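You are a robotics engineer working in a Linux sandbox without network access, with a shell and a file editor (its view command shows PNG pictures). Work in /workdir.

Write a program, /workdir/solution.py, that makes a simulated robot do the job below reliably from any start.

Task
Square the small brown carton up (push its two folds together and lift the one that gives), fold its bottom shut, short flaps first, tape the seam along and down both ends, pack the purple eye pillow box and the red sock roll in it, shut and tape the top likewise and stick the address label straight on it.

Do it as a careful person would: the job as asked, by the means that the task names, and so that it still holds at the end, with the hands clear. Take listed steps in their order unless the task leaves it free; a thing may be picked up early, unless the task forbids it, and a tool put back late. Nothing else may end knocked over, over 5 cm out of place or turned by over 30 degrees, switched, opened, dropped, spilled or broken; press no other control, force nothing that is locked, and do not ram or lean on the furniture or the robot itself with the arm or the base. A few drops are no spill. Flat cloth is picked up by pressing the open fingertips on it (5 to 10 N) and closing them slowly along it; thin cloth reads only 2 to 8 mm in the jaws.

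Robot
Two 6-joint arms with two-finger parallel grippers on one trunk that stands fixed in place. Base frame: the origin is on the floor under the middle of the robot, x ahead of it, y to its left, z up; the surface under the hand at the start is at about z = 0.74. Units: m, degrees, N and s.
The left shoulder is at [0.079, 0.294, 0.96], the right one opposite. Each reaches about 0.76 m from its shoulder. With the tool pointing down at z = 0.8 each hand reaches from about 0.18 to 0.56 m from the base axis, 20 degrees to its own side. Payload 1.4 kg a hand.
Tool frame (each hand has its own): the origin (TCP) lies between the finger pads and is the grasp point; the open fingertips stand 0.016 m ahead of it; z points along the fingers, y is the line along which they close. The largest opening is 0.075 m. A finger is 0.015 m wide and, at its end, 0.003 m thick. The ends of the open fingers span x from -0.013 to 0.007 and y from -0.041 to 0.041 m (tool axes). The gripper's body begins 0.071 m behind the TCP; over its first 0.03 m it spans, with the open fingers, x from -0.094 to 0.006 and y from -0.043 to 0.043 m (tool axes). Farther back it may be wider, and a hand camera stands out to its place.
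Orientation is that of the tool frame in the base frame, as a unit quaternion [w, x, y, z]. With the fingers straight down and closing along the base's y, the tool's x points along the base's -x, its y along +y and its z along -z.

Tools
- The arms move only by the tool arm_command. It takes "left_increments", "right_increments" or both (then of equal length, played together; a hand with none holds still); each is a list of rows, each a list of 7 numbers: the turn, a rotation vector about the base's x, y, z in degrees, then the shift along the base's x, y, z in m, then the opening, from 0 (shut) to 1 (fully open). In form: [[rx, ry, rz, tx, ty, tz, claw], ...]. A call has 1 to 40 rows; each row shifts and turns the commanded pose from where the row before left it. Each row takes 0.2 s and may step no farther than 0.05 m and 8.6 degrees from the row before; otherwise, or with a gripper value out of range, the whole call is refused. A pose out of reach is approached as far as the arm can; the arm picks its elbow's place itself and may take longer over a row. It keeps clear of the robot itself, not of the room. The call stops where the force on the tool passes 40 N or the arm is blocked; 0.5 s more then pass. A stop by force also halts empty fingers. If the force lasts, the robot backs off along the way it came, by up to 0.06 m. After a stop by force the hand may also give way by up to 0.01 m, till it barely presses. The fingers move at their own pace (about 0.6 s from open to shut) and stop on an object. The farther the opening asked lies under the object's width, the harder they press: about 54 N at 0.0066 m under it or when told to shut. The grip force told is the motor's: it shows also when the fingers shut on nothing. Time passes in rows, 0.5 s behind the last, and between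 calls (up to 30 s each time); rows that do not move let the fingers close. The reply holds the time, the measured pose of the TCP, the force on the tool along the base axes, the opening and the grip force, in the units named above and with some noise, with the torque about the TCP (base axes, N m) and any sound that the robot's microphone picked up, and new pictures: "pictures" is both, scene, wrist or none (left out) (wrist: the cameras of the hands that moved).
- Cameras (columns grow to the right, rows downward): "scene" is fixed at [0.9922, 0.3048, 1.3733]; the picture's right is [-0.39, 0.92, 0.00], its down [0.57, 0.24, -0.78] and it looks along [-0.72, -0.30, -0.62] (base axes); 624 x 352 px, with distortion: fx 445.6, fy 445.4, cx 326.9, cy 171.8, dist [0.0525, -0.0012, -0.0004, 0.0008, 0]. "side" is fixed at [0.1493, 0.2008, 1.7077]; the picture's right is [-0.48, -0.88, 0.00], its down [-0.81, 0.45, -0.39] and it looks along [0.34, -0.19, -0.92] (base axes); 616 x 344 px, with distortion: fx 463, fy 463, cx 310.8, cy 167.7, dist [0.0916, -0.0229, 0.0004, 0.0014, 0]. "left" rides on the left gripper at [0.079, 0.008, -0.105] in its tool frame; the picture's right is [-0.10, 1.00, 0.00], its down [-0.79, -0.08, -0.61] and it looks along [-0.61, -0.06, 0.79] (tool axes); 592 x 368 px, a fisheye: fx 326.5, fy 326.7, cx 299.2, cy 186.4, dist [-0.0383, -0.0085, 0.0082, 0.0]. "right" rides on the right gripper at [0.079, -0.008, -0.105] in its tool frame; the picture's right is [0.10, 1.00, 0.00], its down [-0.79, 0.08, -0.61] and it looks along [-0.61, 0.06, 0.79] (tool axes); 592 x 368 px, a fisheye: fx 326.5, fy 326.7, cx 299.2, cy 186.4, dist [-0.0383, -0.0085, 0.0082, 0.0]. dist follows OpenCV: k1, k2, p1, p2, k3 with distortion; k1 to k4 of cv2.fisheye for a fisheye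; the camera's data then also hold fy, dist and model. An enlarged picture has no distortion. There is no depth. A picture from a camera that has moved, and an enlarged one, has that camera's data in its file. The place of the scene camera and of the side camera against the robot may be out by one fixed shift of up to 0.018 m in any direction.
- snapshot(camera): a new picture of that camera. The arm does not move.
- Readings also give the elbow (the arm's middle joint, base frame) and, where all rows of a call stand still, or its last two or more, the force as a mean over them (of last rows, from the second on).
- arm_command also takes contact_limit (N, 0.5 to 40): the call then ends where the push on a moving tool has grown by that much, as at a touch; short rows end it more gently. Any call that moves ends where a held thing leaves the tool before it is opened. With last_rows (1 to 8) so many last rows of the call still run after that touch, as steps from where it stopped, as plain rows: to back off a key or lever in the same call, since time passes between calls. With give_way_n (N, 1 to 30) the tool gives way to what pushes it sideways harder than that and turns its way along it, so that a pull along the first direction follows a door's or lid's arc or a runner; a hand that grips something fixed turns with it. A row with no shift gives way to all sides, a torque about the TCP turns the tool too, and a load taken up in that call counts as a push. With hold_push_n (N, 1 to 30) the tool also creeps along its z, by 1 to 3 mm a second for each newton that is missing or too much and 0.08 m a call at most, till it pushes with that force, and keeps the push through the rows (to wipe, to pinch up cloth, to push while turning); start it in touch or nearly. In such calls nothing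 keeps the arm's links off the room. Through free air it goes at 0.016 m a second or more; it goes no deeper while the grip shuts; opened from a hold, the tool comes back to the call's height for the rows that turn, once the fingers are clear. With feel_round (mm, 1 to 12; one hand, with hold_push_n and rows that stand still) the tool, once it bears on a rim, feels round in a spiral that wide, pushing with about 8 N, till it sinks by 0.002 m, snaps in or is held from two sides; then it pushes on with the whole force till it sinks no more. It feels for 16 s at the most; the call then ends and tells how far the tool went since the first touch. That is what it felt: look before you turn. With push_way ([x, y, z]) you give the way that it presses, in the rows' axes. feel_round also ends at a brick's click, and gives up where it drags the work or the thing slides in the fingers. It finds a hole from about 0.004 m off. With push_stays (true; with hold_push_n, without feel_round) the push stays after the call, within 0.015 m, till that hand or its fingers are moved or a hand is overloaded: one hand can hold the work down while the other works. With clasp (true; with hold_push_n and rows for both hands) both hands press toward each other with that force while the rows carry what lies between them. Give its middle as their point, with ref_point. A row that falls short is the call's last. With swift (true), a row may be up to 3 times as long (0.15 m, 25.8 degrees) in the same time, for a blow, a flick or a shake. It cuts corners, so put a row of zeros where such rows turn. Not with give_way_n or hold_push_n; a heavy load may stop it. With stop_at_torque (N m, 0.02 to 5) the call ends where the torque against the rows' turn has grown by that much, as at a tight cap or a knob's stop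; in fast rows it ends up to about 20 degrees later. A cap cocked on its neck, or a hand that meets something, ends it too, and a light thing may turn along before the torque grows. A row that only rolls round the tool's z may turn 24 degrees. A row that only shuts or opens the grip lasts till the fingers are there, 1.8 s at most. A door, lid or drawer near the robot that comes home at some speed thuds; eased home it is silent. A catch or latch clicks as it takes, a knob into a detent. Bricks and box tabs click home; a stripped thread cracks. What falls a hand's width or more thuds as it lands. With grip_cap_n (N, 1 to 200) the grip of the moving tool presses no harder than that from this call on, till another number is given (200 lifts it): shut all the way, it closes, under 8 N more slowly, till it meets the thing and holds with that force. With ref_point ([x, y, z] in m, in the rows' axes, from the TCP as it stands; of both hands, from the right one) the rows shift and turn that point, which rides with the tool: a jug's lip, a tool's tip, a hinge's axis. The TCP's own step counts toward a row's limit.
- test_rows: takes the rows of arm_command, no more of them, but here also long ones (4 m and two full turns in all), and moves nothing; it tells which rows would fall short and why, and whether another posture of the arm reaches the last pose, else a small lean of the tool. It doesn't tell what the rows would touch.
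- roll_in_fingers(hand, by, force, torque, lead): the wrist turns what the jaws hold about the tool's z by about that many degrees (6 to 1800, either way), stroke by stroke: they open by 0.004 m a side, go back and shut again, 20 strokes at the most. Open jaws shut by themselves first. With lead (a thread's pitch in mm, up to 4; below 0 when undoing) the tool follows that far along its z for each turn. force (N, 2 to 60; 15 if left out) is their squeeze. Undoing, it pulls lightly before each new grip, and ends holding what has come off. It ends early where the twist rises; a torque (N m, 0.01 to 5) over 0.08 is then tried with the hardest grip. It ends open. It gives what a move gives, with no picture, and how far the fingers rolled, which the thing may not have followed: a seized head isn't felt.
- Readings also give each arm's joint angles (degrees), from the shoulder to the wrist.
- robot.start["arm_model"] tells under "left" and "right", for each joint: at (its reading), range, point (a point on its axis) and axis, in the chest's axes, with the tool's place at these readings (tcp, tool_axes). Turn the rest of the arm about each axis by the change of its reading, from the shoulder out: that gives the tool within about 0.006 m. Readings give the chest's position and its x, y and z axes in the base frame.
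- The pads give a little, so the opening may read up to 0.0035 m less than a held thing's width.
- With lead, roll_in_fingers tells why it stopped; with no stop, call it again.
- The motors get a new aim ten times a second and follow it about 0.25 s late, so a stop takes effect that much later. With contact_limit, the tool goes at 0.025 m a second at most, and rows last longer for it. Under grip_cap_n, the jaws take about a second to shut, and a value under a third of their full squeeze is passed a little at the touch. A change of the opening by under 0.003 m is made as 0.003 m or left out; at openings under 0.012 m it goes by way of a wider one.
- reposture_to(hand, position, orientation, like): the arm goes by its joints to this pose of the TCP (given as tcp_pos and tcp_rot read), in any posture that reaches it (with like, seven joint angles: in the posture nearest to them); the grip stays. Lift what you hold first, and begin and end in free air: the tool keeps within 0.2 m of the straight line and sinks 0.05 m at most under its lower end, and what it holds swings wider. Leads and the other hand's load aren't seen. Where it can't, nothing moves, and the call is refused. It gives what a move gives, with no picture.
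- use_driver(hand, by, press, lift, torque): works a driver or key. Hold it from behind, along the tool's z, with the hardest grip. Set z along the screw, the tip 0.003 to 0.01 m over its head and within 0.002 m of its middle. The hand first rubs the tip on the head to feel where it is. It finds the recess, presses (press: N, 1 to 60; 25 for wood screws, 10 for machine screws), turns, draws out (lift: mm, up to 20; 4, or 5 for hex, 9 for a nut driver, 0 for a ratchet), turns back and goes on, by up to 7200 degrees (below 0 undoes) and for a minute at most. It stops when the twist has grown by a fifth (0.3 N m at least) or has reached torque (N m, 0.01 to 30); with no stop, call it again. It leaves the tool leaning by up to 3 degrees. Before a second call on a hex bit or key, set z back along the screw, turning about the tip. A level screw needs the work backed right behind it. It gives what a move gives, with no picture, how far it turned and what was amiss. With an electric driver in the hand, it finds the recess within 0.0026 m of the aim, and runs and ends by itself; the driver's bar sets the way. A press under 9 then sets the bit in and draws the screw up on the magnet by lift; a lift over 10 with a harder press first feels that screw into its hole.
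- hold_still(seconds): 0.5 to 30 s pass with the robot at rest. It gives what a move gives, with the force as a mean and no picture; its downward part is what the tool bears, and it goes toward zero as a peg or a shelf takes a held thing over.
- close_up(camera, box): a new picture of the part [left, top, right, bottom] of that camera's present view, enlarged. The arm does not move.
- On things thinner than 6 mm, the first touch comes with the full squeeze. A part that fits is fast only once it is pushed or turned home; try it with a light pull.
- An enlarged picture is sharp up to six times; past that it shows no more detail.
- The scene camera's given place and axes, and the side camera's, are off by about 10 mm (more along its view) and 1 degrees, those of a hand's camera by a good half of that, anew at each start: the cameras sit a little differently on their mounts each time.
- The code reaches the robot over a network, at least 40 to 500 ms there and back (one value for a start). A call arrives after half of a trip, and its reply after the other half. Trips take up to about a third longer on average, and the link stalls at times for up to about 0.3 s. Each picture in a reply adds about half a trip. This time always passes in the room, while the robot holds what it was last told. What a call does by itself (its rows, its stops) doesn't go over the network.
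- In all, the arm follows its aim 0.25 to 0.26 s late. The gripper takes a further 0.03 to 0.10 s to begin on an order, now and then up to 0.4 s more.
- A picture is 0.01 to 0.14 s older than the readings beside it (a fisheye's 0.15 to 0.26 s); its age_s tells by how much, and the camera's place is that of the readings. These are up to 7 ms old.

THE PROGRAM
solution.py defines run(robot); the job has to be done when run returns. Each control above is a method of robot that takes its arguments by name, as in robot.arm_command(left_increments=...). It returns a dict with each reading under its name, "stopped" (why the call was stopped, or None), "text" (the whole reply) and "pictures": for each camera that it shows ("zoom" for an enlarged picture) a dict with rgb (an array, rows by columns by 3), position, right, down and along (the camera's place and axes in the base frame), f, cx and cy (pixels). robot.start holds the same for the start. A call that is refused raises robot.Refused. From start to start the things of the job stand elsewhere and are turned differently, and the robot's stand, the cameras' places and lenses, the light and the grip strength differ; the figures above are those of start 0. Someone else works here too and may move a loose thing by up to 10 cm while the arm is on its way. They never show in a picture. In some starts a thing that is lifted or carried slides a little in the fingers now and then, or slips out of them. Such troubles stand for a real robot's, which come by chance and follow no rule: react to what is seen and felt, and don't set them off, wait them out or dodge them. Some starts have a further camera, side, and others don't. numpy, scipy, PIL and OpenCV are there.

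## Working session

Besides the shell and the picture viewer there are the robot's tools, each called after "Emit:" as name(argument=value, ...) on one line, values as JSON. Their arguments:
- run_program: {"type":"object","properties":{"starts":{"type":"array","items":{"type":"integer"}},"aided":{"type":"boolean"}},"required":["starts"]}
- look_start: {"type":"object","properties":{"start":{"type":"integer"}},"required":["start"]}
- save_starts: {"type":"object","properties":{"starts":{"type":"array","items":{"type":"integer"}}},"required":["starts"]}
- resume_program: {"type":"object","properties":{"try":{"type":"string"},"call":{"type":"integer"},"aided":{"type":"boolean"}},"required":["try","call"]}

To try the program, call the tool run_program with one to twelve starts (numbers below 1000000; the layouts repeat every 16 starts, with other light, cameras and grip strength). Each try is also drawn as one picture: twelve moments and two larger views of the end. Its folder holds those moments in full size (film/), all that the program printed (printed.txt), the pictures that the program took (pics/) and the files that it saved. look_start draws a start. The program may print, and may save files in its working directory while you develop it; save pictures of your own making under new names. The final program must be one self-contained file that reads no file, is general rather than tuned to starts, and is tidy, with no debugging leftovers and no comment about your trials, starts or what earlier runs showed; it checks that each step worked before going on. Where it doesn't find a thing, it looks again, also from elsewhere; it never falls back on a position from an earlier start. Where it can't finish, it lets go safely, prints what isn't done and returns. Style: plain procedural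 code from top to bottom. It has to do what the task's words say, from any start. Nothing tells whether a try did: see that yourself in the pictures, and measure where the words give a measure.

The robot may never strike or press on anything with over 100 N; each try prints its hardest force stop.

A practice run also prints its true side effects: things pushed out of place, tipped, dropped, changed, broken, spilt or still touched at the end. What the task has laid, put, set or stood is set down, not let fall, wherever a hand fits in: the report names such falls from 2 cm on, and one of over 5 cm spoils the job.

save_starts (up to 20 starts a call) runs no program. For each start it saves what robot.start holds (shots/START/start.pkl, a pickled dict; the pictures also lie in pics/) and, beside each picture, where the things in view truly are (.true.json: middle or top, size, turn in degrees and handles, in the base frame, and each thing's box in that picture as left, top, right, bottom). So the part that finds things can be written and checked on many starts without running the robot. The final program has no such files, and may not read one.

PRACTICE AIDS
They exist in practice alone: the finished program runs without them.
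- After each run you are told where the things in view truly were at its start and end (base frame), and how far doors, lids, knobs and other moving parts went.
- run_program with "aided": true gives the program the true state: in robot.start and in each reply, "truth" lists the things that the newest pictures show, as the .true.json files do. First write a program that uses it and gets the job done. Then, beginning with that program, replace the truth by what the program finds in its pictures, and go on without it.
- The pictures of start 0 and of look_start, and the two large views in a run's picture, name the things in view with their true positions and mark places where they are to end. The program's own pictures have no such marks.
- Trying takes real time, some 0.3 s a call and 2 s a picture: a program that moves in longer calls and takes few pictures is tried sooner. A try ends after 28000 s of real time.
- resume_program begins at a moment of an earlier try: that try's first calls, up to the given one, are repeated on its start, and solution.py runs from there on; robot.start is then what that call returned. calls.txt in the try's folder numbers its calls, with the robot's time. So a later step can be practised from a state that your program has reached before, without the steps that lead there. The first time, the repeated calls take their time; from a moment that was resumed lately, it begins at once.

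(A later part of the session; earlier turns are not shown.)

```bash
cd /workdir && sed -n '/^def fold_long/,/^def shut_end/p' runs/093_start48/solution.py; cat dev/x52.py; cat dev/dbg.py
```

```text
def fold_long():
    """Folds the long flaps together; in turn where one is ahead already, or where a short flap must be held down first."""
    pair, stages, flaps = flap_pair(False), list(range(0, 91, 9)) + [90], S["carton"]["flaps"]
    short, angles = flap_pair(True)["right"], flaps[list(pair.values())]
    hold = bool(flaps[short] < 85 and max(angles) < 20)
    first = "left" if hold else max(SIGN, key=lambda h: flaps[pair[h]])
    S["claw"].update(left=0.0, right=0.0)
    ways = best_pair({h: long_ways(h, k, pair, -0.045 * hold) for h, k in pair.items()}, (45, 90))
    if hold:
        holding = {"right": hold_way(ways["left"])}
        come_to(holding, 0.098, 0.008)
        follow(holding, [(rise, 0.008) for rise in (0.07, 0.045, 0.025, 0.012, 0.005)] + [(0, 0.004), (0, 0)])
    if hold or np.ptp(angles) > 20:
        second = {OTHER[first]: ways[OTHER[first]]}
        if not hold:
            travel(OTHER[first], rest_pose(OTHER[first]))
        come_to({first: ways[first]}, 0, 0.02)
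        follow({first: ways[first]}, stages)
        flaps[[short, pair[first]]] = 90
        note_carton()
        if hold:
            relax(holding)
            follow(holding, [(0.005, 0.008), (0.05, 0.008), (0.098, 0.008)], 0)
        come_to(second, 0, 0.02)
        relax([first])
        for force in (8, 16, 16):
            push(first, -force * EZ)
            move({first: ways[first](90)[0]})
            mend([first], 0.5)
        follow(second, stages)
        push(first)
        move({first: ways[first](90)[0]})
    else:
        come_to(ways, 0, 0.02)
        follow(ways, stages)
    relax(ways)
    move({h: way(70, 0.005)[0] for h, way in ways.items()})
    move({h: way(40, 0.02)[0] for h, way in ways.items()})
    flaps[4 * upper_end():][:4] = 90 - S["spring"], 90, 90 - S["spring"], 90
    note_carton()
    see_carton(loose=not upper_end(), free=list(pair.values()))


def shut_end():
RUN=None
@guarded
def run(robot):
    global move
    load_state(robot,RUN+'/'+STATE); S['n0']=N0
    plain=move; F=seam(); T0=S['carton']['T']; n=[0]
    def traced(paths,*a,**k):
        plain(paths,*a,**k)
        if max(tip(h)[2] for h in SIGN)>0.86: return
        c=true_carton(); E=gauge()@c['T']; Fn=E@inv(T0)@F; A=Fn[:3,:3]
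        print(round(S['reply']['time']),'C',Fn[:2,3].round(3),round(heading(E),1),*[f"{h[0]} {(apply(inv(Fn),tip(h))*1000).round()} e{((tip(h)-apply(S['goal'][h],TIP))@A*1000).round()} z{(tool(h)[:3,2]@A).round(1)} x{(tool(h)[:3,0]@A).round(1)}" for h in SIGN])
    move=traced
    slide(*S['places']['top'])


# ---- development helpers
import pickle, time
from PIL import Image
np.set_printoptions(precision=4, suppress=True, linewidth=200)
def shot(name, cam, box=None):
    r = S['robot'].snapshot(camera=cam) if box is None else S['robot'].close_up(camera=cam, box=[int(b) for b in box])
    p = dict(list(r['pictures'].values())[0])
    Image.fromarray(p['rgb']).save(f'z_{name}.png')
    S['truth'] = r.get('truth')
    pickle.dump(dict(pic=p, reply={k: v for k, v in S['reply'].items() if k != 'pictures'}, truth=r.get('truth')), open(f'z_{name}.pkl', 'wb'))
    return p
def cam0(cam):
    if 'cams' not in S: S['cams'] = {}
    if cam not in S['cams']:
        S['cams'][cam] = S['robot'].start.get('pictures', {}).get(cam) or S['robot'].snapshot(camera=cam)['pictures'][cam]
    return S['cams'][cam]
def zoom(name, cam, centre, half):
    p = cam0(cam); T = camera_pose(p)
    c = project(p, T, np.array(centre, float)); h = half * p['f'] / np.linalg.norm(np.array(centre) - T[:3, 3])
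    H, W = p['rgb'].shape[:2]
    return shot(name, cam, [max(0, c[0] - h), max(0, c[1] - h), min(W, c[0] + h), min(H, c[1] + h)])
def truth(name):
    for t in S.get('truth') or []:
        if t['name'].endswith(name): return t
def angles():
    out = []
    for t in S.get('truth') or []:
        n = t['name'].replace('small brown carton', 'C')
        if 'now' in t: out.append(''.join(w[0] for w in n.split()[1:]) + '=%.0f' % t['now'])
        elif n == 'C': out.insert(0, 'C %s yaw %s tilt %s' % (t['centre'], t['yaw'], t['tilt']))
    return ' '.join(out[:1] + sorted(out[1:]))
def say(tag, *hands):
    r = S['reply']
    for h in hands:
        M, G = tool(h), S['goal'][h]
        print(tag, h[0], 't', r['time'], 'p', M[:3, 3], 'err', ((M[:3, 3] - G[:3, 3]) * 1000).round(1), round(gap(M, G)[1], 1), 'F', r[h + '_wrist_force'], 'w', r[h + '_grip_width'], 'm %.0f' % joints(h, M)[1], (r['stopped'] or '')[:90])
def log(*a):
    with open('log.txt', 'a') as f: f.write(' '.join(str(x) for x in a) + '\n')
print = log if not globals().get('OFFLINE') else print

def true_place():
    S['truth'] = S['robot'].start['truth']
    b = truth('back wall'); c = truth('back top flap')['centre']; a = truth('left wall')['centre']
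    d = np.array(a) - b['centre']; yaw = math.degrees(math.atan2(d[1], d[0])) - 90
    m = np.array(b['centre']) + unit(d * (1, 1, 0)) * 0.075
    return vec(m[0], m[1], yaw)
def save_state(name='state'):
    pickle.dump({k: v for k, v in S.items() if k not in ('robot', 'views', 'cams')} | {'reply': {k: v for k, v in S['reply'].items() if k != 'pictures'}}, open(name + '.pkl', 'wb'))

def load_state(robot, path):
    S.clear(); S.update(pickle.load(open('/workdir/runs/' + path + '.pkl', 'rb'))); S['robot'] = Seen(robot)
    if 'left_tcp_pos' in robot.start: S['reply'] = robot.start
    S.setdefault('push', {h: (TIP, np.zeros(3)) for h in SIGN}); S.setdefault('weight', {h: (TIP, np.zeros(3)) for h in SIGN})
    S.setdefault('heard',[]); S.setdefault('held', {h: None for h in SIGN})
    if 'drag' not in S:
        S['drag'] = {}; S['lead'] = {}; S['told'] = {}; take_stock(SIGN)
def draw_fit(v, slabs, C=None, inner=True, name=None):
    C = v['C'] if C is None else C
    im = v['pic']['rgb'].copy(); hid = v['hidden'] > 0; im[hid] = im[hid] // 4 * 3 + np.uint8([0, 0, 50])
    e = find_edges(v, C, slabs, 3, inner)
    if e:
        for f, n, o, w in zip(e['found'], e['normal'], e['offset'], e['weight']):
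            u = f - n * o; cv2.circle(im, (int(round(u[0])), int(round(u[1]))), 1, (0, 255, 0) if w > 0 and abs(o) < 1.8 else (255, 0, 0), -1)
    if name: Image.fromarray(im).save(f'z_{name}.png')
    return im
def keep_view(name, hand):
    v = look(hand); Image.fromarray(v['pic']['rgb']).save(f'z_{name}.png')
    pickle.dump(dict(pic=dict(v['pic']), C=v['C'], T=v['T'], q=v['q'], hand=hand), open(f'z_{name}.pkl', 'wb')); return v
def keep_zoom(name, hand, centre, half, aspect=0.65):
    p = cam0(hand); C = tool(hand) @ mount(hand, S['errors'][hand]); c = project(p, C, np.array(centre, float)); h = half * p['f'] / np.linalg.norm(centre - C[:3, 3])
    box = [int(x) for x in (max(0, c[0] - h), max(0, c[1] - h * aspect), min(591, c[0] + h), min(367, c[1] + h * aspect))]
    z = dict(list(S['robot'].close_up(camera=hand, box=box)['pictures'].values())[0]); Image.fromarray(z['rgb']).save(f'z_{name}.png')
    N = tool(hand) ; told = read_pose(S['reply'], hand) @ mount(hand, np.zeros(18))
    pickle.dump(dict(pic=z, C=C @ inv(told) @ camera_pose(z), T=N, hand=hand), open(f'z_{name}.pkl', 'wb'))
ROLLER_=vec(0.141,-0.0495,0)
NAMES=['front','left','back','right']
def true_carton(tr=None, quiet=True):
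    """(T, skew, flaps) from the truth of the scene and side cameras."""
    if tr is None:
        tr = []
        for cam in ('scene', 'side'):
            try: tr += S['robot'].snapshot(camera=cam).get('truth') or []
            except Exception: pass
        S['truth'] = list({t['name']: t for t in tr}.values())
    d = {t['name'].replace('small brown carton ', ''): t for t in tr}
    old = S.get('carton') or dict(T=np.eye(4), skew=90, flaps=np.zeros(8))
    skew = d['left wall']['now'] if 'left wall' in d else 180 - d['back wall']['now'] if 'back wall' in d else old['skew']
    flaps = np.array(old['flaps'], float); A, B = [], []
    names = [f'{n} {e} flap' for e in ('bottom', 'top') for n in NAMES]
    for k, n in enumerate(names):
        if n in d: flaps[k] = d[n]['now']
    sl = carton_slabs(np.eye(4), skew, flaps)
    for k, n in enumerate(names):
        if n in d:
            T, h = sl[4 + k]; A += [apply(T, (0, 0, -h[2])), T[:3, 3]]; B += [d[n]['pivot'], d[n]['centre']]
    for k, n in ((0, 'small brown carton'), (1, 'left wall'), (2, 'back wall'), (3, 'right wall')):
        if n in d: A.append(sl[k][0][:3, 3]); B.append(d[n]['centre'])
    A, B = np.array(A), np.array(B); u, _, v = np.linalg.svd((B - B.mean(0)).T @ (A - A.mean(0)))
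    R = u @ np.diag([1, 1, np.linalg.det(u @ v)]) @ v; T = pose(R, B.mean(0) - R @ A.mean(0))
    if not quiet: print('fit', np.abs(apply(T, A) - B).max().round(4), len(A))
    return dict(T=T, skew=skew, flaps=flaps)
def tell(tag):
    c = true_carton(); T = c['T']
    print(tag, 't', S['reply']['time'], 'at', T[:3, 3].round(3), 'x', T[:3, 0].round(2), 'z', T[:3, 2].round(2), 'skew', round(c['skew'], 1), c['flaps'].round(0)); return c
def true_things():
    for t in S['truth']:
        for key, name in (('tape gun', 'gun'), ('sock roll', 'sock'), ('pillow box', 'box'), ('feeder', 'feeder')):
            if t['name'].endswith(key):
                S['things'][name] = [(pose(turn(EZ, t['yaw']), t['centre']), np.array(t['size']) / 2)]
        if t['name'].endswith('address label') and t['centre'][2] < 0.82:
            S['things']['label'] = [(pose(turn(EZ, t['yaw']), t['centre']), vec(0.038, 0.057, 0.002))]
        if t['name'].endswith('leaflet'):
            S['things']['leaflet'] = [(pose(turn(EZ, t['yaw'] + 90) @ turn(EY, 20), vec(*t['centre']) + (-0.035, 0, 0)), vec(0.012, 0.21, 0.145))]
class Spy:
    def __init__(s, robot): s.r = robot; s.start = robot.start; s.Refused = getattr(robot, 'Refused', None); s.n = 0
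    def __getattr__(s, k):
        f = getattr(s.r, k)
        def g(**a):
            out = f(**a); s.n += 1
            odd = [l for l in out['text'].split('\n') if l.strip() and not l.startswith(('time:', 'left_', 'right_', 'chest ', 'left joints', 'right joints', 'stops so far'))]
            odd = [l for l in odd if not re.match(r'heard: rip\W*$', l.strip())]
            if odd and k not in ('snapshot', 'close_up'): print('  !', s.n, out.get('time'), ' | '.join(odd)[:300])
            return out
        return g
def rel(tag):
    c=tell(tag); T=c['T']
    for h in SIGN:
        M=inv(T)@tool(h); w=S['reply'][h+'_grip_width']/2
        print('    ',h[0],(apply(M,[(0.007,-w,0.015),(0.007,w,0.015)])*1000).round(0).astype(int).tolist(),'err',((tool(h)[:3,3]-S['goal'][h][:3,3])*1000).round(0),round(gap(tool(h),S['goal'][h])[1],1),'F',S['reply'][h+'_wrist_force'])
def know_carton():
    note_carton(**tell('see')); true_things()
def rel2(tag):
    c=true_carton(); T=c['T']; s=f"{tag} z {T[2,3]:.3f} pitch {math.degrees(math.asin(-T[2,2])):.0f} yaw {math.degrees(math.asin(-T[0,0])):.0f} roll {math.degrees(math.asin(T[2,0])):.0f} sk {c['skew']:.0f}"
    for h in SIGN:
        M=inv(T)@tool(h); w=S['reply'][h+'_grip_width']/2
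        s+=f" {h[0]} {(apply(M,[(0.007,-w,0.015),(0.007,w,0.015)])*1000).round(0).astype(int).ravel()} ln{math.degrees(math.acos(abs(M[0,2]))):.0f} e{((tool(h)[:3,3]-S['goal'][h][:3,3])*1000).round(0).astype(int)} F{np.round(S['reply'][h+'_wrist_force']).astype(int)}"
    print(s); return T
def dev_leaflet(): S['things']['leaflet']=[(pose(turn(EY,20),(S['mat'][0]+0.245,S['mat'][1],0.87)),vec(0.012,0.3,0.145))]; S['things'].pop('clutter',None)
def trace(stage, aims):
    if S.get('quiet'): return
    c_=true_carton(); print(np.round(stage,3),c_['T'][:3,3].round(3),round(c_['skew']),c_['flaps'].round(0),[(S['lead'][h].round(0).astype(int).tolist(),((tool(h)[:3,3]-aims[h][0][:3,3])*1000).round(0).astype(int).tolist()) for h in aims])
    if S.get('film'): zoom(S['film'],'scene',c_['T'][:3,3]+(0,0,0.08),0.14); S['film']+=1
def trace_gun(F,H,st):
    if S.get('quiet'): return
    G=inv(F)@tool('right')@inv(H); r=apply(G,ROLLER); T=S['carton']['T']; c=true_carton(); c['T']=gauge()@c['T']; t=truth('tape gun'); A=F[:3,:3]
    print(np.round(st,3),'roller',(r*1000).round(0),'g',round(math.degrees(math.atan2(-G[0,0],-G[2,0]))),'F',(np.array(S['reply']['right_wrist_force'])@A).round(0),'C',((c['T'][:3,3]-T[:3,3])@A*1000).round(0),c['flaps'][4*upper_end():][:4].round(0),'slip',t and ((apply(inv(F)@gauge(),t['centre'])-G[:3,3])*1000).round(0))
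def true_gun():
    true_carton(); t=truth('tape gun') or dict(yaw=60,centre=(0.479,-0.463,0.769)); note_gun(pose(turn(EZ,t['yaw']),t['centre']))
def peek(h,target,eye,name=None):
    best=[]
    for roll in range(0,360,20):
        z=unit(target-eye); C=pose(turn(z,roll)@aim(z,EZ+0.01*EX)@turn(EX,-14),eye); T=C@inv(mount(h,S['errors'][h])); q,m=joints(h,T)
        if m>5: best.append((min(m/20,clearance(h,q)/0.03),roll,T))
    b=max(best); travel(h,b[2],1.0); shot(name or h,h)
def lab(tag,D):
    c=true_carton(); t=truth('address label')
    print(tag,t and ((apply(inv(D),t['centre'])*1000).round(),round((t['yaw']+90-math.degrees(math.atan2(D[1,0],D[0,0]))+180)%360-180,1),t['tilt'],t['foot_top_z']),[(apply(inv(D),apply(tool(h),(0,0,0.016)))*1000).round().tolist() for h in SIGN],'C',((c['T']-S['carton']['T'])[:3,3]*1000).round())
def dump_views(name, views, **more):
    pickle.dump(dict(views=[dict(hand=v['hand'],pic=dict(v['pic']),widths=v['widths'],other=v['other']) for v in views],state={k: v for k, v in S.items() if k not in ('robot','views','cams','reply','snaps','fresh')},**more),open(f'v_{name}.pkl','wb'))
class Seen(Spy):
    def __getattr__(s,k):
        f=Spy.__getattr__(s,k)
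        def g(**a):
            out=f(**a)
            for t in out.get('truth') or []: S.setdefault('known',{})[t['name']]=t
            if k=='snapshot': S['snaps']=S.get('snaps',[])[-1:]+[out.get('truth') or []]; S['fresh']={t['name']:t for l in S['snaps'] for t in l}
            return out
        return g

def known(name):
    for k,t in S.get('known',{}).items():
        if k.endswith(name): return t
def yaw_of(T): return math.degrees(math.atan2(T[1,0],T[0,0]))
def gauge(): return S.get('gauge',np.eye(4))
def set_gauge(a):
    if not known('back wall'): return
    b = known('back wall'); d = np.array(known('left wall')['centre']) - b['centre']; m = np.array(b['centre']) + unit(d * (1, 1, 0)) * 0.075
    S['gauge']=pose(turn(EZ,a[2]),(a[0],a[1],0))@inv(pose(turn(EZ,math.degrees(math.atan2(d[1], d[0])) - 90),(m[0],m[1],0)))
    print('place',np.round(a,3),'gauge',(np.array(a[:2])-m[:2]).round(3),round(yaw_of(S['gauge']),1),'mat',S['mat'])
def tell_item(name):
    t=known(dict(gun='tape gun',sock='sock roll',box='pillow box',label='address label')[name]); T=S['items'][name]; s=f'{name} {T[:2,3].round(3)} {yaw_of(T):.0f} {S["why"]}'
    if t:
        E=inv(gauge()@pose(turn(EZ,t['yaw']+90*(name!='gun')),t['centre']))@T; s+=f" off {(E[:3,3]*1000).round().astype(int)} {(yaw_of(E)+90)%180-90:.1f} tilt {t['tilt']}"
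    print(s)
def tell_carton(views, share, target):
    c=S['carton']; s=f"see t {S['reply']['time']:.0f} mid {middle().round(3)} hd {heading(c['T']):.1f} sk {c['skew']:.1f} sh {share:.2f} {c['flaps'][4*upper_end():][:4].astype(int)}"; true=None
    if S.get('fresh'):
        try:
            true=true_carton(list(S['fresh'].values())); E=gauge()@true['T']
            s+=f" | off {((middle()-np.mean([b[0][:3,3] for b in carton_slabs(E,true['skew'],true['flaps'])[:4]],0))*1000).round().astype(int)} {gap(c['T'],E)[1]:.1f} sk {true['skew']:.0f} {true['flaps'][4*upper_end():][:4].round().astype(int)}"
        except Exception as e: s+=' no truth'
    S['seen']=S.get('seen',0)+1; print(S['seen'],s); dump_views('c%02d'%S['seen'],views,true=true)

import traceback
def stage(name, f):
    t=time.time(); f(); print('==',name,'t',round(S['reply']['time']),'real',round(time.time()-t),'call',S['robot'].n+S.get('n0',0)); save_state(name)
def guarded(f):
    def run(robot):
        try: f(robot)
        except Trouble as e: print('TROUBLE',e,[(x.name,x.lineno) for x in traceback.extract_tb(e.__traceback__)][2:]); save_state('trouble')
        except Exception as e: print('CRASH',repr(e),[(x.name,x.line) for x in traceback.extract_tb(e.__traceback__)][-2:])
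    return run

def folds(tag):
    c=true_carton(); T=gauge()@c['T']; a=math.radians(c['skew']); lf=apply(T,(0.11,-0.075,0)); rf=apply(T,(-0.11-0.15*math.cos(a),-0.075+0.15*math.sin(a),0)); A=np.array([T[:3,0]*(1,1,0),EZ])
    print(tag,'sk',round(c['skew']),'lift',round(math.degrees(math.asin(-T[2,0]))),'lf',(lf*1000).round().astype(int)[1:],'L',(A@(tip('left')-lf)*1000).round().astype(int),'R',(A@(tip('right')-rf)*1000).round().astype(int),[(A@S['reply'][h+'_wrist_force']).round().astype(int).tolist() for h in SIGN])
def trace_pack(h,T):
    if not globals().get('TRACE'): return
    F=seam(); c=true_carton(); E=gauge()@c['T']; M=tool(h); name,K=S['held'][h]; t=truth(dict(sock='sock roll',box='pillow box')[name])
    print('  aim',(apply(inv(F),T[:3,3])*1000).round(),'z',(F[:3,:3].T@T[:3,2]).round(2),'x',(F[:3,:3].T@T[:3,0]).round(2),'err',((M-T)[:3,3]@F[:3,:3]*1000).round(),round(gap(M,T)[1],1),'m',round(joints(h,T)[1]),'C',((E-S['carton']['T'])[:3,3]@F[:3,:3]*1000).round(),c['flaps'][4:].round(),'it',t and ((apply(gauge(),t['centre'])-(M@inv(K))[:3,3])@F[:3,:3]*1000).round())
    S['k']=S.get('k',0)+1
    if S['k']>2: zoom('d%d'%S['k'],'scene',F[:3,3]+(0,0,0.08),0.17)
def tell_shift(name,view,G,x):
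    S['nh']=S.get('nh',0)+1; dump_views('h%02d%s'%(S['nh'],name),[view],G=G,item=name)
    t=[t for t in (S.get('snaps') or [[]])[-1] if t['name'].endswith(dict(gun='tape gun',sock='sock roll',box='pillow box',label='address label')[name])]
    print('   shift',S['nh'],name,(x*1000).round(),S['why'],t and (apply(inv(G)@gauge(),t[0]['centre'])*1000).round())
def tell_trouble(e):
    print('RETRY t',round(S['reply']['time']),'call',S['robot'].n+S.get('n0',0),e,[x.name for x in traceback.extract_tb(e.__traceback__)][3:])
    S['nt']=S.get('nt',0)+1; save_state('trouble%d'%S['nt']); print('== trouble%d'%S['nt'],S['robot'].n+S.get('n0',0))
    if globals().get('STOP') and S['nt']>=STOP: raise KeyError('stop')
```

```bash
cd /workdir && cat dev/i_job.py dev/f_carton.py
```

```text
# ---------------------------------------------------------------- the job

def plan_bench():
    """Chooses where the carton is squared, shut and packed: on the table, before the leaflet, and where the arms do best."""
    x, T = float(np.clip(S["mat"][0] - 0.08, 0.425, 0.465)), S["carton"]["T"]
    nearer = min(x, S["mat"][0] + 0.015)
    S["places"] = dict(bottom=(nearer, -0.125, 42), rolling=(nearer, -0.03, 0), packing=(nearer, 0.01, 42), top=(x, -0.135, 39))
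    here, best = (*middle()[:2], heading(T)), (-1, None)
    loose = {name: S["things"].pop(name) for name in ("gun", "sock", "box")}
    for place in [here] + list(itertools.product(np.clip(S["mat"][0] + vec(-0.025, -0.005), 0.36, 0.48), (-0.05, -0.09, -0.13), (20, 10, 0))):
        cost = 0.1 * (place is not here) - place[1]
        if 0.55 - cost > best[0]:
            note_carton(flat_pose(*place), 90)
            rating = min(wall_way(S["carton"]["T"], hand, lean)[0] for hand, lean in (("left", 0.7), ("right", 1)))
            rating = min(rating, plan_stand_up([((42, nearer, -0.125), 0)])[0], 0.55)
            best = max(best, (rating - cost, place), key=lambda b: b[0])
    S["things"].update(loose)
    note_carton(T, 2)
    print("bench", round(best[0], 2), np.round(best[1], 3), best[1] is here)  # dev
    if best[1] is None:
        raise Trouble("there is no room to work on the carton")
    S["places"]["flat"] = best[1]


def room_needed():
    """Slabs round where the carton will stand and pass, and round the hands that will square it."""
    needed = [(on_table(*place), vec(0.08, 0.115, 0.25)) for name, place in S["places"].items() if name != "flat"]
    if S["carton"]["skew"] < 25:
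        needed += [(T, vec(0.127, 0.185, 0.03)) for T in places_between(footing(), on_table(*S["places"]["flat"]))]
        claws = dict(S["claw"])
        S["claw"].update(left=0.0, right=0.0)
        for hand, lean, radius in (("left", 0.7, 0.012), ("right", 1, 0.166)):
            balls = arm_balls(hand, joints(hand, wall_way(flat_pose(*S["places"]["flat"]), hand, lean)[1](0, radius))[0])
            needed += [(pose(np.eye(3), ball[:3]), np.full(3, 0.75 * ball[3])) for ball in balls]
        S["claw"] = claws
    return needed


def clear_bench(least=0.25):
    """Lays the gun ready for the grip that tapes, and moves what lies where the carton will be worked on."""
    for name in ("gun", "sock", "box"):
        if name in S["things"] and spot_rating(name, S["items"][name], room_needed()) < least:
            carry(name, free_spot(name, room_needed()))


def prepare():
    place = calibrate()
    set_gauge(place)  # dev
    survey()
    S.setdefault("home", S["items"]["gun"])
    plan_bench()


def open_carton():
    """Squares the carton up and stands it with its bottom end upward."""
    if S["carton"]["skew"] < 25:
        see_carton()
        bring(*S["places"]["flat"], near=0.02, straight=4)
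    if abs(S["carton"]["T"][2, 2]) < 0.5:
        if abs(S["carton"]["skew"] - 90) > 6:
            square_up()
        stand_up(*S["places"]["bottom"], loose=True)


def put_gun_back():
    for _ in range(3):
        far, turned = gap(locate("gun"), S["home"])
        if far < 0.025 and turned < 15:
            return
        carry("gun", S["home"])
    raise Trouble("the gun is not back in its place")


def withdraw():
    for hand in SIGN:
        travel(hand, rest_pose(hand))


def let_go():
    """Lifts both hands out of whatever they touch, sets down what they hold, and finds what they have lost."""
    relax(SIGN)
    S["goal"] = {hand: tool(hand) for hand in SIGN}
    for hand in SIGN:
        if not S["held"][hand] and S["load"][hand] is None and S["reply"][hand + "_grip_width"] < 0.06:
            move({}, {hand: S["reply"][hand + "_grip_width"] / 0.075 + 0.1}, wait=3, grip_cap_n=200)
        for back, up in ((0.015, 0.005), (0.015, 0.015)) + ((0, 0.025),) * 6:
            T = raised(hand, backed(S["goal"][hand], back), up)
            if (tip(hand)[2] < (1.01 if "carton" not in S else carton_corners(S["carton"]["T"])[:, 2].max() + 0.08)
                    and joints(hand, T)[1] > 2 and clearance(hand, joints(hand, T)[0], ("carton", "table", *HANDS)) > -0.01):
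                move({hand: T}, step=0.01)
    if "carton" in S and abs(S["carton"]["T"][2, 2]) > 0.5:
        S["things"]["carton"][12:] = [(shifted(seam(), FLAP / 2 * EZ), vec(LENGTH, WIDTH, FLAP) / 2)]
    for hand in SIGN:
        name = S["held"][hand] and S["held"][hand][0]
        if name and holds(name):
            put(name, S["items"][name])
        elif name:
            unload(hand)
            if name == "gun" or S["carton"]["T"][2, 2] < 0.5 or not lies_inside(name):
                search([name])
    withdraw()


STEPS = [("finding the things", prepare), ("making room", clear_bench), ("squaring the carton up", open_carton),
         ("folding the bottom shut", shut_end), ("taping the bottom", tape_end), ("turning the carton over", turn_over),
         ("packing the box", lambda: pack("box")), ("packing the sock roll", lambda: pack("sock")),
         ("folding the top shut", shut_end), ("taping the top", tape_end), ("sticking the label on", stick_label),
         ("putting the gun back", put_gun_back)]


def attempt(step, tries):
    """Does a step, letting go and starting it anew where it goes wrong; returns what went wrong last, or None."""
    for k in range(tries):
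        try:
            if k:
                let_go()
            return step()
        except (Trouble, S["robot"].Refused) as trouble:
            why = str(trouble)
            tell_trouble(trouble)  # dev
    return why


def run(robot):
    begin(robot)
    for n, (_, step) in enumerate(STEPS):
        why = attempt(step, 4)
        if why:
            print(f"Not done, as {why}: {', '.join(what for what, _ in STEPS[n:])}.")
            if attempt(let_go, 2) is None and "home" in S:
                attempt(put_gun_back, 1)
            break
    if attempt(withdraw, 3):
        print("Not done: taking the hands away.")


# ---------------------------------------------------------------- handling the carton

def note_carton(T=None, skew=None, flaps=None):
    carton = S.setdefault("carton", {})
    carton.update({k: v for k, v in dict(T=T, skew=skew, flaps=flaps).items() if v is not None})
    S["things"]["carton"] = carton_slabs(carton["T"], carton["skew"], carton["flaps"])


def tip(hand):
    return apply(tool(hand), TIP)


def wall_way(T, hand, lean):
    """For a hand at its side of the lying carton: its poses with the fingertip on a circle round the lower fold there."""
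    s, across, ahead = SIGN[hand], T[:3, 0], T[:3, 2]
    hinge = apply(T, (s * LENGTH / 2, 0, -0.005)) * (1, 1, 0) + (TABLE + 0.002) * EZ
    points = [(0, 0.166, 0.01), (45, 0.138), (90, 0.138), (135, 0.138)] if lean == 1 else [(0, 0.012, 0.01)]
    ways = []
    for forward in (0, 0.15, 0.3, 0.45, 0.6, 0.8):
        def way(angle, radius, rise=0.0, R=aim(-s * across * lean - EZ + ahead * forward, -ahead)):
            return at_tip(R, hinge + radius * (s * across * math.cos(math.radians(angle)) + EZ * math.sin(math.radians(angle))) + rise * EZ)
        ways.append((min(0.7, ease(hand, [way(*p) for p in points], ("carton", "table", "arm", "box", "sock", "gun"))) - forward / 10, way))
    return max(ways, key=lambda w: w[0])


def bend_walls(most):
    """Pushes the carton's two outer folds together and lifts the one that gives, till the short walls lean over by most.

    One hand stands on the table behind the lower fold; the other has the upper fold between its fingertips.
    """
    T, skew = S["carton"]["T"], S["carton"]["skew"]
    hand, angle = ("right", skew) if skew < 90 else ("left", 180 - skew)
    stop, inward, flat = OTHER[hand], -SIGN[hand] * T[:3, 0], skew < 10
    way = wall_way(T, hand, 1)[1]
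    aims = {stop: wall_way(T, stop, 0.7)[1](0, 0.011, 0.01), hand: way(0, 0.164, 0.012) if flat else backed(way(angle, 0.151), 0.022)}
    travel(stop, shifted(aims[stop], 0.08 * EZ + 0.015 * inward), 0.0)
    travel(hand, shifted(aims[hand], 0.05 * EZ - 0.015 * inward), 0.09 if flat else 0.25)
    move(aims)
    settle(aims)
    push(stop, -5 * EZ)
    push(hand, -2 * EZ * flat)
    move({stop: shifted(aims[stop], -0.013 * EZ), hand: shifted(aims[hand], -0.013 * EZ) if flat else way(angle, 0.146)}, step=0.005)
    aims = {h: shifted(A, (tool(h) - A)[2, 3] * EZ) for h, A in aims.items()}

    def squeeze(force, target, step):
        push(stop, -5 * EZ - force * inward)
        push(hand, force * inward)
        move({stop: aims[stop], hand: target}, step=step, wait=1)

    if flat:
        for far, rise, force in ((0, 0.001, 0), (0.025, 0.001, 0), (0.028, 0.002, 5), (0.03, 0.02, 9), (0.035, 0.045, 12), (0.045, 0.06, 14)):
            squeeze(force, shifted(aims[hand], far * inward + rise * EZ), 0.005)
    else:
        squeeze(3, shifted(way(angle, 0.146), 0.012 * inward), 0.005)
    T = shifted(T, inward * ((tip(stop) - T[:3, 3]) @ inward - LENGTH / 2 - 0.003))
    way = wall_way(T, hand, 1)[1]
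    for a in np.linspace(45 if flat else angle + 8, 98, 5):
        squeeze(np.interp(a, (30, 60, 100), (12, 6, 2)), way(a, 0.138), 0.008)
    push(stop)
    push(hand, -2.5 * EZ * (not flat))
    move({stop: [shifted(aims[stop], out * inward + up * EZ) for out, up in ((0.01, 0.04), (0.09, 0.17))], hand: S["goal"][hand]})
    move({hand: [way(a, 0.138) for a in np.linspace(98, most, round((most - 98) / 6) + 2)]}, step=0.01, wait=36)
    folds(most)  # dev
    rest = most - S["spring"]
    move({hand: [way(a, 0.14) for a in np.linspace(most, rest, 8)]}, step=0.012)
    push(hand)
    move({hand: [way(rest - a, 0.152, 0.008) for a in (4, 14, 24)]}, step=0.012)
    move({hand: shifted(S["goal"][hand], 0.03 * EZ - 0.04 * inward)})
    note_carton(T, 70 if flat else 90)


def square_up():
    """Opens the flat carton, and bends its walls on, or back, till they rest square."""
    most, S["spring"] = 104, 42
    for k in range(7):
        onward = S["carton"]["skew"] < 90
        bend_walls(most)
        see_carton(loose=True)
        skew = S["carton"]["skew"]
        if skew > 10:
            S["spring"] = most - (skew if onward else 180 - skew)
            most = float(np.clip(90 + S["spring"], 100, 138))
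        if abs(skew - 90) < 3 + k / 2:
            return
    raise Trouble("the carton does not stay square")


def flap_grip(k, side, slant, roll):
    """The tool's pose, in the carton's frame, with the open flap k between the jaws."""
    z = turn(EY, slant) @ -EZ
    return carton_slabs(np.eye(4), 90, np.zeros(8))[4 + k][0] @ pose(aim(z, roll * np.cross(EY, z)), (side, 0, 0.008))


def heading(R):
    """How far the carton's length is turned from across the robot."""
    return math.degrees(math.atan2(-R[0, 0] * np.sign(R[1, 0]), abs(R[1, 0])))


def carton_corners(T):
    return np.vstack([box_corners(slab) for slab in carton_slabs(T, 90, S["carton"]["flaps"])])


def tilted(T, degrees):
    """The resting carton tipped over its far edge, or, below 0, over its near one."""
    ahead = turn(EZ, heading(T)) @ EX
    edge = T[:3, 3] * (1, 1, 0) + TABLE * EZ + ahead * np.sign(degrees) * ((carton_corners(T) - T[:3, 3]) @ ahead * np.sign(degrees)).max()
    return pose(np.eye(3), edge) @ pose(turn(np.cross(EZ, ahead), degrees), (0, 0, 0)) @ pose(np.eye(3), -edge) @ T


def through_air(A, B, rise=0.035):
    """The carton's poses from A to B, lifted clear of the table in between."""
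    n = max(2, math.ceil(gap(A, B)[1] / 15))
    way = []
    for t in np.linspace(0, 1, n + 1):
        level = between(turn_about(A, -heading(A)), turn_about(B, -heading(B)), t)
        T = turn_about(level, heading(A) + t * (heading(B) - heading(A)))
        way.append(shifted(resting(T[:3, :3], *T[:2, 3]), rise * EZ))
    return [A] + way + [B]


def turn_about(T, yaw):
    return pose(turn(EZ, yaw) @ T[:3, :3], T[:3, 3])


def plan_stand_up(ends):
    """The hand and its poses that best stand the lying carton up by its upper flap, at one of the ends."""
    A, things, claws = S["carton"]["T"], dict(S["things"]), dict(S["claw"])
    k = 4 * int(A[0, 2] < 0) + 2 * int(A[2, 1] > 0)
    S["things"]["carton"] = [slab for n, slab in enumerate(things["carton"]) if n != 4 + k]
    S["claw"].update(left=1.0, right=1.0)
    square = turn(EY, 90) @ turn_about(A, -heading(A))[:3, :3].round()
    best = (-1, None, None, None, None, None)
    for pitch in (18, 26, 34):
        arc = [tilted(A, a) for a in np.linspace(0.01, pitch, 4)]
        ways = []
        for (yaw, x, y), worth in ends:
            B = resting(turn(EZ, yaw) @ square, x, y)
            way = through_air(arc[-1], B)
            if min(carton_room(T) for T in arc[2:] + way + [B]) > 0.01:
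                ways.append((way, B, worth))
        for hand, slant, roll, side in itertools.product(SIGN, range(-60, 61, 15), (1, -1), (-0.035, 0, 0.035)):
            K = flap_grip(k, side, slant, roll)
            held, rim = arc[-1] @ K, apply(K, (0, 0, -0.03 / math.cos(math.radians(slant))))
            up = held[:3, 1] * np.sign(held[2, 1])
            hook = [shifted(held, apply(T, rim) - apply(arc[-1], rim) + up * rise) for T, rise in zip(arc, (0.015, 0.03, 0.03, 0.03))]
            hook = [backed(hook[0], 0.075)] + hook
            start = ease(hand, hook[:2], ("arm",)) - pitch / 300
            for way, B, worth in ways:
                if start + worth > best[0] and joints(hand, B @ K)[1] > 6:
                    poses = [T @ K for T in way]
                    rating = min(start, ease(hand, hook[2:] + poses + [backed(B @ K, 0.06)], ("carton", "arm"))) + worth
                    best = max(best, (rating, hand, hook, poses, B, (slant, roll, side, pitch)), key=lambda b: b[0])
    S["things"], S["claw"] = things, claws
    return best


def stand_up(x, y, yaw, loose):
    """Stands the lying carton up by its upper flap, with that end on top, at about this place."""
    for _ in range(3):
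        A = S["carton"]["T"]
        rating, hand, hook, poses, B, how = plan_stand_up([((yaw, x, y), 0), ((yaw + 2, x, y + 0.025), -0.15)])
        print("stand up", round(rating, 2), hand, how, B is not None and B[:3, 3])  # dev
        if rating < -0.3:
            raise Trouble("no hand can stand the carton up")
        travel(OTHER[hand], rest_pose(OTHER[hand]))
        travel(hand, hook[0], 1.0, exact=True)
        move({hand: hook[1]}, step=0.01)
        move({hand: hook[2:]}, step=0.01)
        move({hand: poses[0]}, {hand: 0.0}, step=0.01, wait=2)
        move({hand: poses[1:]}, step=0.012, wait=1)
        move({}, {hand: 0.6}, wait=2)
        move({hand: backed(poses[-1], 0.07)})
        note_carton(B)
        if see_carton(B, A, shifted(turn_about(A, heading(B) - heading(A)), (B - A)[:3, 3] * (1, 1, 0)), loose=loose) == 0:
            return
    raise Trouble("the carton does not stand up")


def carton_room(T):
    """How far the carton, at this pose, keeps from the other things."""
    points = np.vstack([box_corners(slab) for slab in carton_slabs(T, 90, S["carton"]["flaps"])])
    return room(np.c_[points, np.zeros(len(points))], [s for name, thing in S["things"].items() if name != "carton" for s in thing])


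def resting(R, x, y):
    """The carton's pose on the table at x, y, turned so."""
    corners = np.vstack([box_corners(slab) for slab in carton_slabs(pose(R, (0, 0, 0)), 90, S["carton"]["flaps"])])
    return pose(R, (x, y, TABLE - corners[:, 2].min()))


def middle():
    return np.mean([slab[0][:3, 3] for slab in S["things"]["carton"][:4]], 0)


def on_table(x, y, yaw):
    return pose(turn(EZ, yaw), (x, y, TABLE))


def footing():
    """The level frame under the middle of the carton, with y along its length."""
    return on_table(*middle()[:2], heading(S["carton"]["T"]))


def places_between(A, B):
    return [between(A, B, t) for t in np.linspace(0, 1, math.ceil(max(gap(A, B)[0] / 0.025, gap(A, B)[1] / 8, 1)) + 1)]


def slide(x, y, yaw):
    """Slides the carton to this place: if it is flat with the fingertips on it, else with a clasp on its short walls.

    It goes the last part of the way along its length, which lines it up between the fingers.
    """
    flat, taped, A, B = S["carton"]["skew"] < 25, S["carton"]["flaps"][0] > 89, footing(), on_table(x, y, yaw)
    corner = shifted(B, math.copysign(0.03 * (not flat), (A - B)[:3, 3] @ B[:3, 1]) * B[:3, 1])
    places = places_between(A, corner) + places_between(corner, B)[1:]
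    claws, ways = dict(S["claw"]), {}
    S["claw"].update(left=0.0, right=0.0)
    for hand, s in SIGN.items():
        options = []
        for lean, forward, roll in itertools.product((0, 0.2) if flat else (0.25, 0.45, 0.7, 1.0), (0, 0.3, 0.6), range(-60, 61, 20)):
            z = vec(forward, -s * lean, -1)
            if flat:
                K = at_tip(turn(z, roll) @ aim(z, -EX), (0, s * 0.11, 0.011), vec(0, 0, 0.016))
            else:
                K = at_tip(turn(z, roll) @ aim(z, -s * EY), (0, s * (LENGTH / 2 + BOARD), middle()[2] - TABLE + HEIGHT / 2 - 0.03), vec(0.005, 0, 0.015))
            clear = shifted(K, 0.018 * (EZ if flat else s * EY))
            way = [places[0] @ clear] + [T @ K for T in places] + [places[-1] @ clear]
            options.append((min(ease(hand, way[::2] + way[-1:], ("carton", "table", "arm")), 0.7) + lean / 10 - forward / 10 - abs(roll) / 200, way))
        rating, ways[hand] = max(options, key=lambda o: o[0])
        print("  slide", hand, round(rating, 2))  # dev
        if rating < -0.3:
            raise Trouble("the hands cannot slide the carton")
    S["claw"] = claws
    for hand, way in ways.items():
        travel(hand, raised(hand, way[0], 0.04), 0.0)
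    move({hand: way[0] for hand, way in ways.items()})
    settle({hand: way[0] for hand, way in ways.items()})
    move({hand: way[1] for hand, way in ways.items()}, step=0.008)
    for k, T in enumerate(places + places[-1:]):
        for hand, s in SIGN.items():
            push(hand, -(7.5 if taped else 4.5) * (EZ if flat else s * T[:3, 1]))
        mend(SIGN, 0.7 * (k > 0))
        move({hand: way[min(k, len(places) - 1) + 1] for hand, way in ways.items()}, step=0.01)
    for hand in SIGN:
        push(hand)
    move({hand: way[-2:] for hand, way in ways.items()}, step=0.008)
    move({hand: raised(hand, way[-1], 0.04) for hand, way in ways.items()})
    note_carton(places[-1] @ inv(places[0]) @ S["carton"]["T"])


def bring(x, y, yaw, near=0.012, straight=2.5, suits=lambda: False):
    """Slides the carton till it is seen at this place, or at one that suits as well."""
    for _ in range(3):
        far, turned = gap(footing(), on_table(x, y, yaw))
        if far < near and turned < straight or suits():
            return
        before = S["carton"]["T"]
        slide(x, y, yaw)
        see_carton(S["carton"]["T"], before, loose=S["carton"]["skew"] > 25 and S["carton"]["flaps"][0] < 89)


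def plan_roll(A, back):
    """The carton's poses as it rolls over its far edge and slides back, and both hands' poses on its short walls."""
    ahead, across = turn(EZ, heading(A)) @ EX, turn(EZ, heading(A)) @ EY
    tilts = np.linspace(0.01, 90, 10)
    way = [shifted(tilted(A, a), -ahead * back * np.interp(a, (0, 40, 70, 90), (0, 0.65, 0.65, 1))) for a in tilts]
    worst, plan = min(carton_room(T) for T in way[3:]) / 0.02, {}
    for hand, s in SIGN.items():
        spot = apply(inv(A), A[:3, 3] + s * across * (LENGTH / 2 + BOARD) - 0.05 * ahead + (HEIGHT / 2 - 0.025) * EZ)
        options = []
        for lean, dip, roll in itertools.product((8, 12, 16, 20, 24), (0, 20, 40, 60), range(-120, 1, 20)):
            side = turn(across, dip) @ ahead
            z = side * math.sin(math.radians(lean)) - s * across * math.cos(math.radians(lean))
            poses = [at_tip(turn(s * -z, a - 45 + roll) @ aim(z, -side), apply(T, spot), vec(0, 0, 0.016)) for a, T in zip(tilts, way)]
            clear = [shifted(T, 0.025 * s * across) for T in (poses[0], poses[-1])]
            rating = ease(hand, [clear[0], *poses[::3], clear[1]], ("carton", "arm"))
            options.append((min(rating, 0.3 + rating / 10) - lean / 60 + 0.3 - abs(roll) / 1500, [clear[0], *poses, clear[1]]))
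        rating, plan[hand] = max(options, key=lambda o: o[0])
        worst = min(worst, rating)
    return worst, way, plan


def roll_over():
    """Clasps the standing carton by its short walls and lays it down away from the robot."""
    S["claw"].update(left=0.0, right=0.0)
    rating, way, plan = max((plan_roll(S["carton"]["T"], back) for back in (0.16, 0.14, 0.18)), key=lambda p: p[0])
    print("roll", round(rating, 2), way[-1][:3, 3])  # dev
    if rating < -0.3:
        raise Trouble("the hands cannot roll the carton over")
    across = turn(EZ, heading(way[0])) @ EY
    for hand, poses in plan.items():
        travel(hand, poses[0], 0.0)
    settle({hand: poses[0] for hand, poses in plan.items()})
    move({hand: poses[1] for hand, poses in plan.items()}, step=0.006)
    for hand, s in SIGN.items():
        push(hand, -6 * s * across)
    move({hand: poses[1] for hand, poses in plan.items()}, wait=2)
    for k in range(2, len(way) + 1):
        move({hand: shifted(poses[k], 0.005 * EZ * (k < len(way))) for hand, poses in plan.items()}, step=0.012)
    for hand in SIGN:
        push(hand)
    move({hand: poses[-2:] for hand, poses in plan.items()}, step=0.008)
    note_carton(way[-1])
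    if see_carton(way[-1], way[0]):
        raise Trouble("the carton has not rolled over")


def turn_over():
    """Turns the carton from standing on its open flaps to standing on its taped bottom."""
    if S["carton"]["T"][2, 2] < -0.5:
        bring(*S["places"]["rolling"], near=0.02, straight=5)
        roll_over()
    if S["carton"]["T"][2, 2] < 0.5:
        stand_up(*S["places"]["packing"], loose=False)
```

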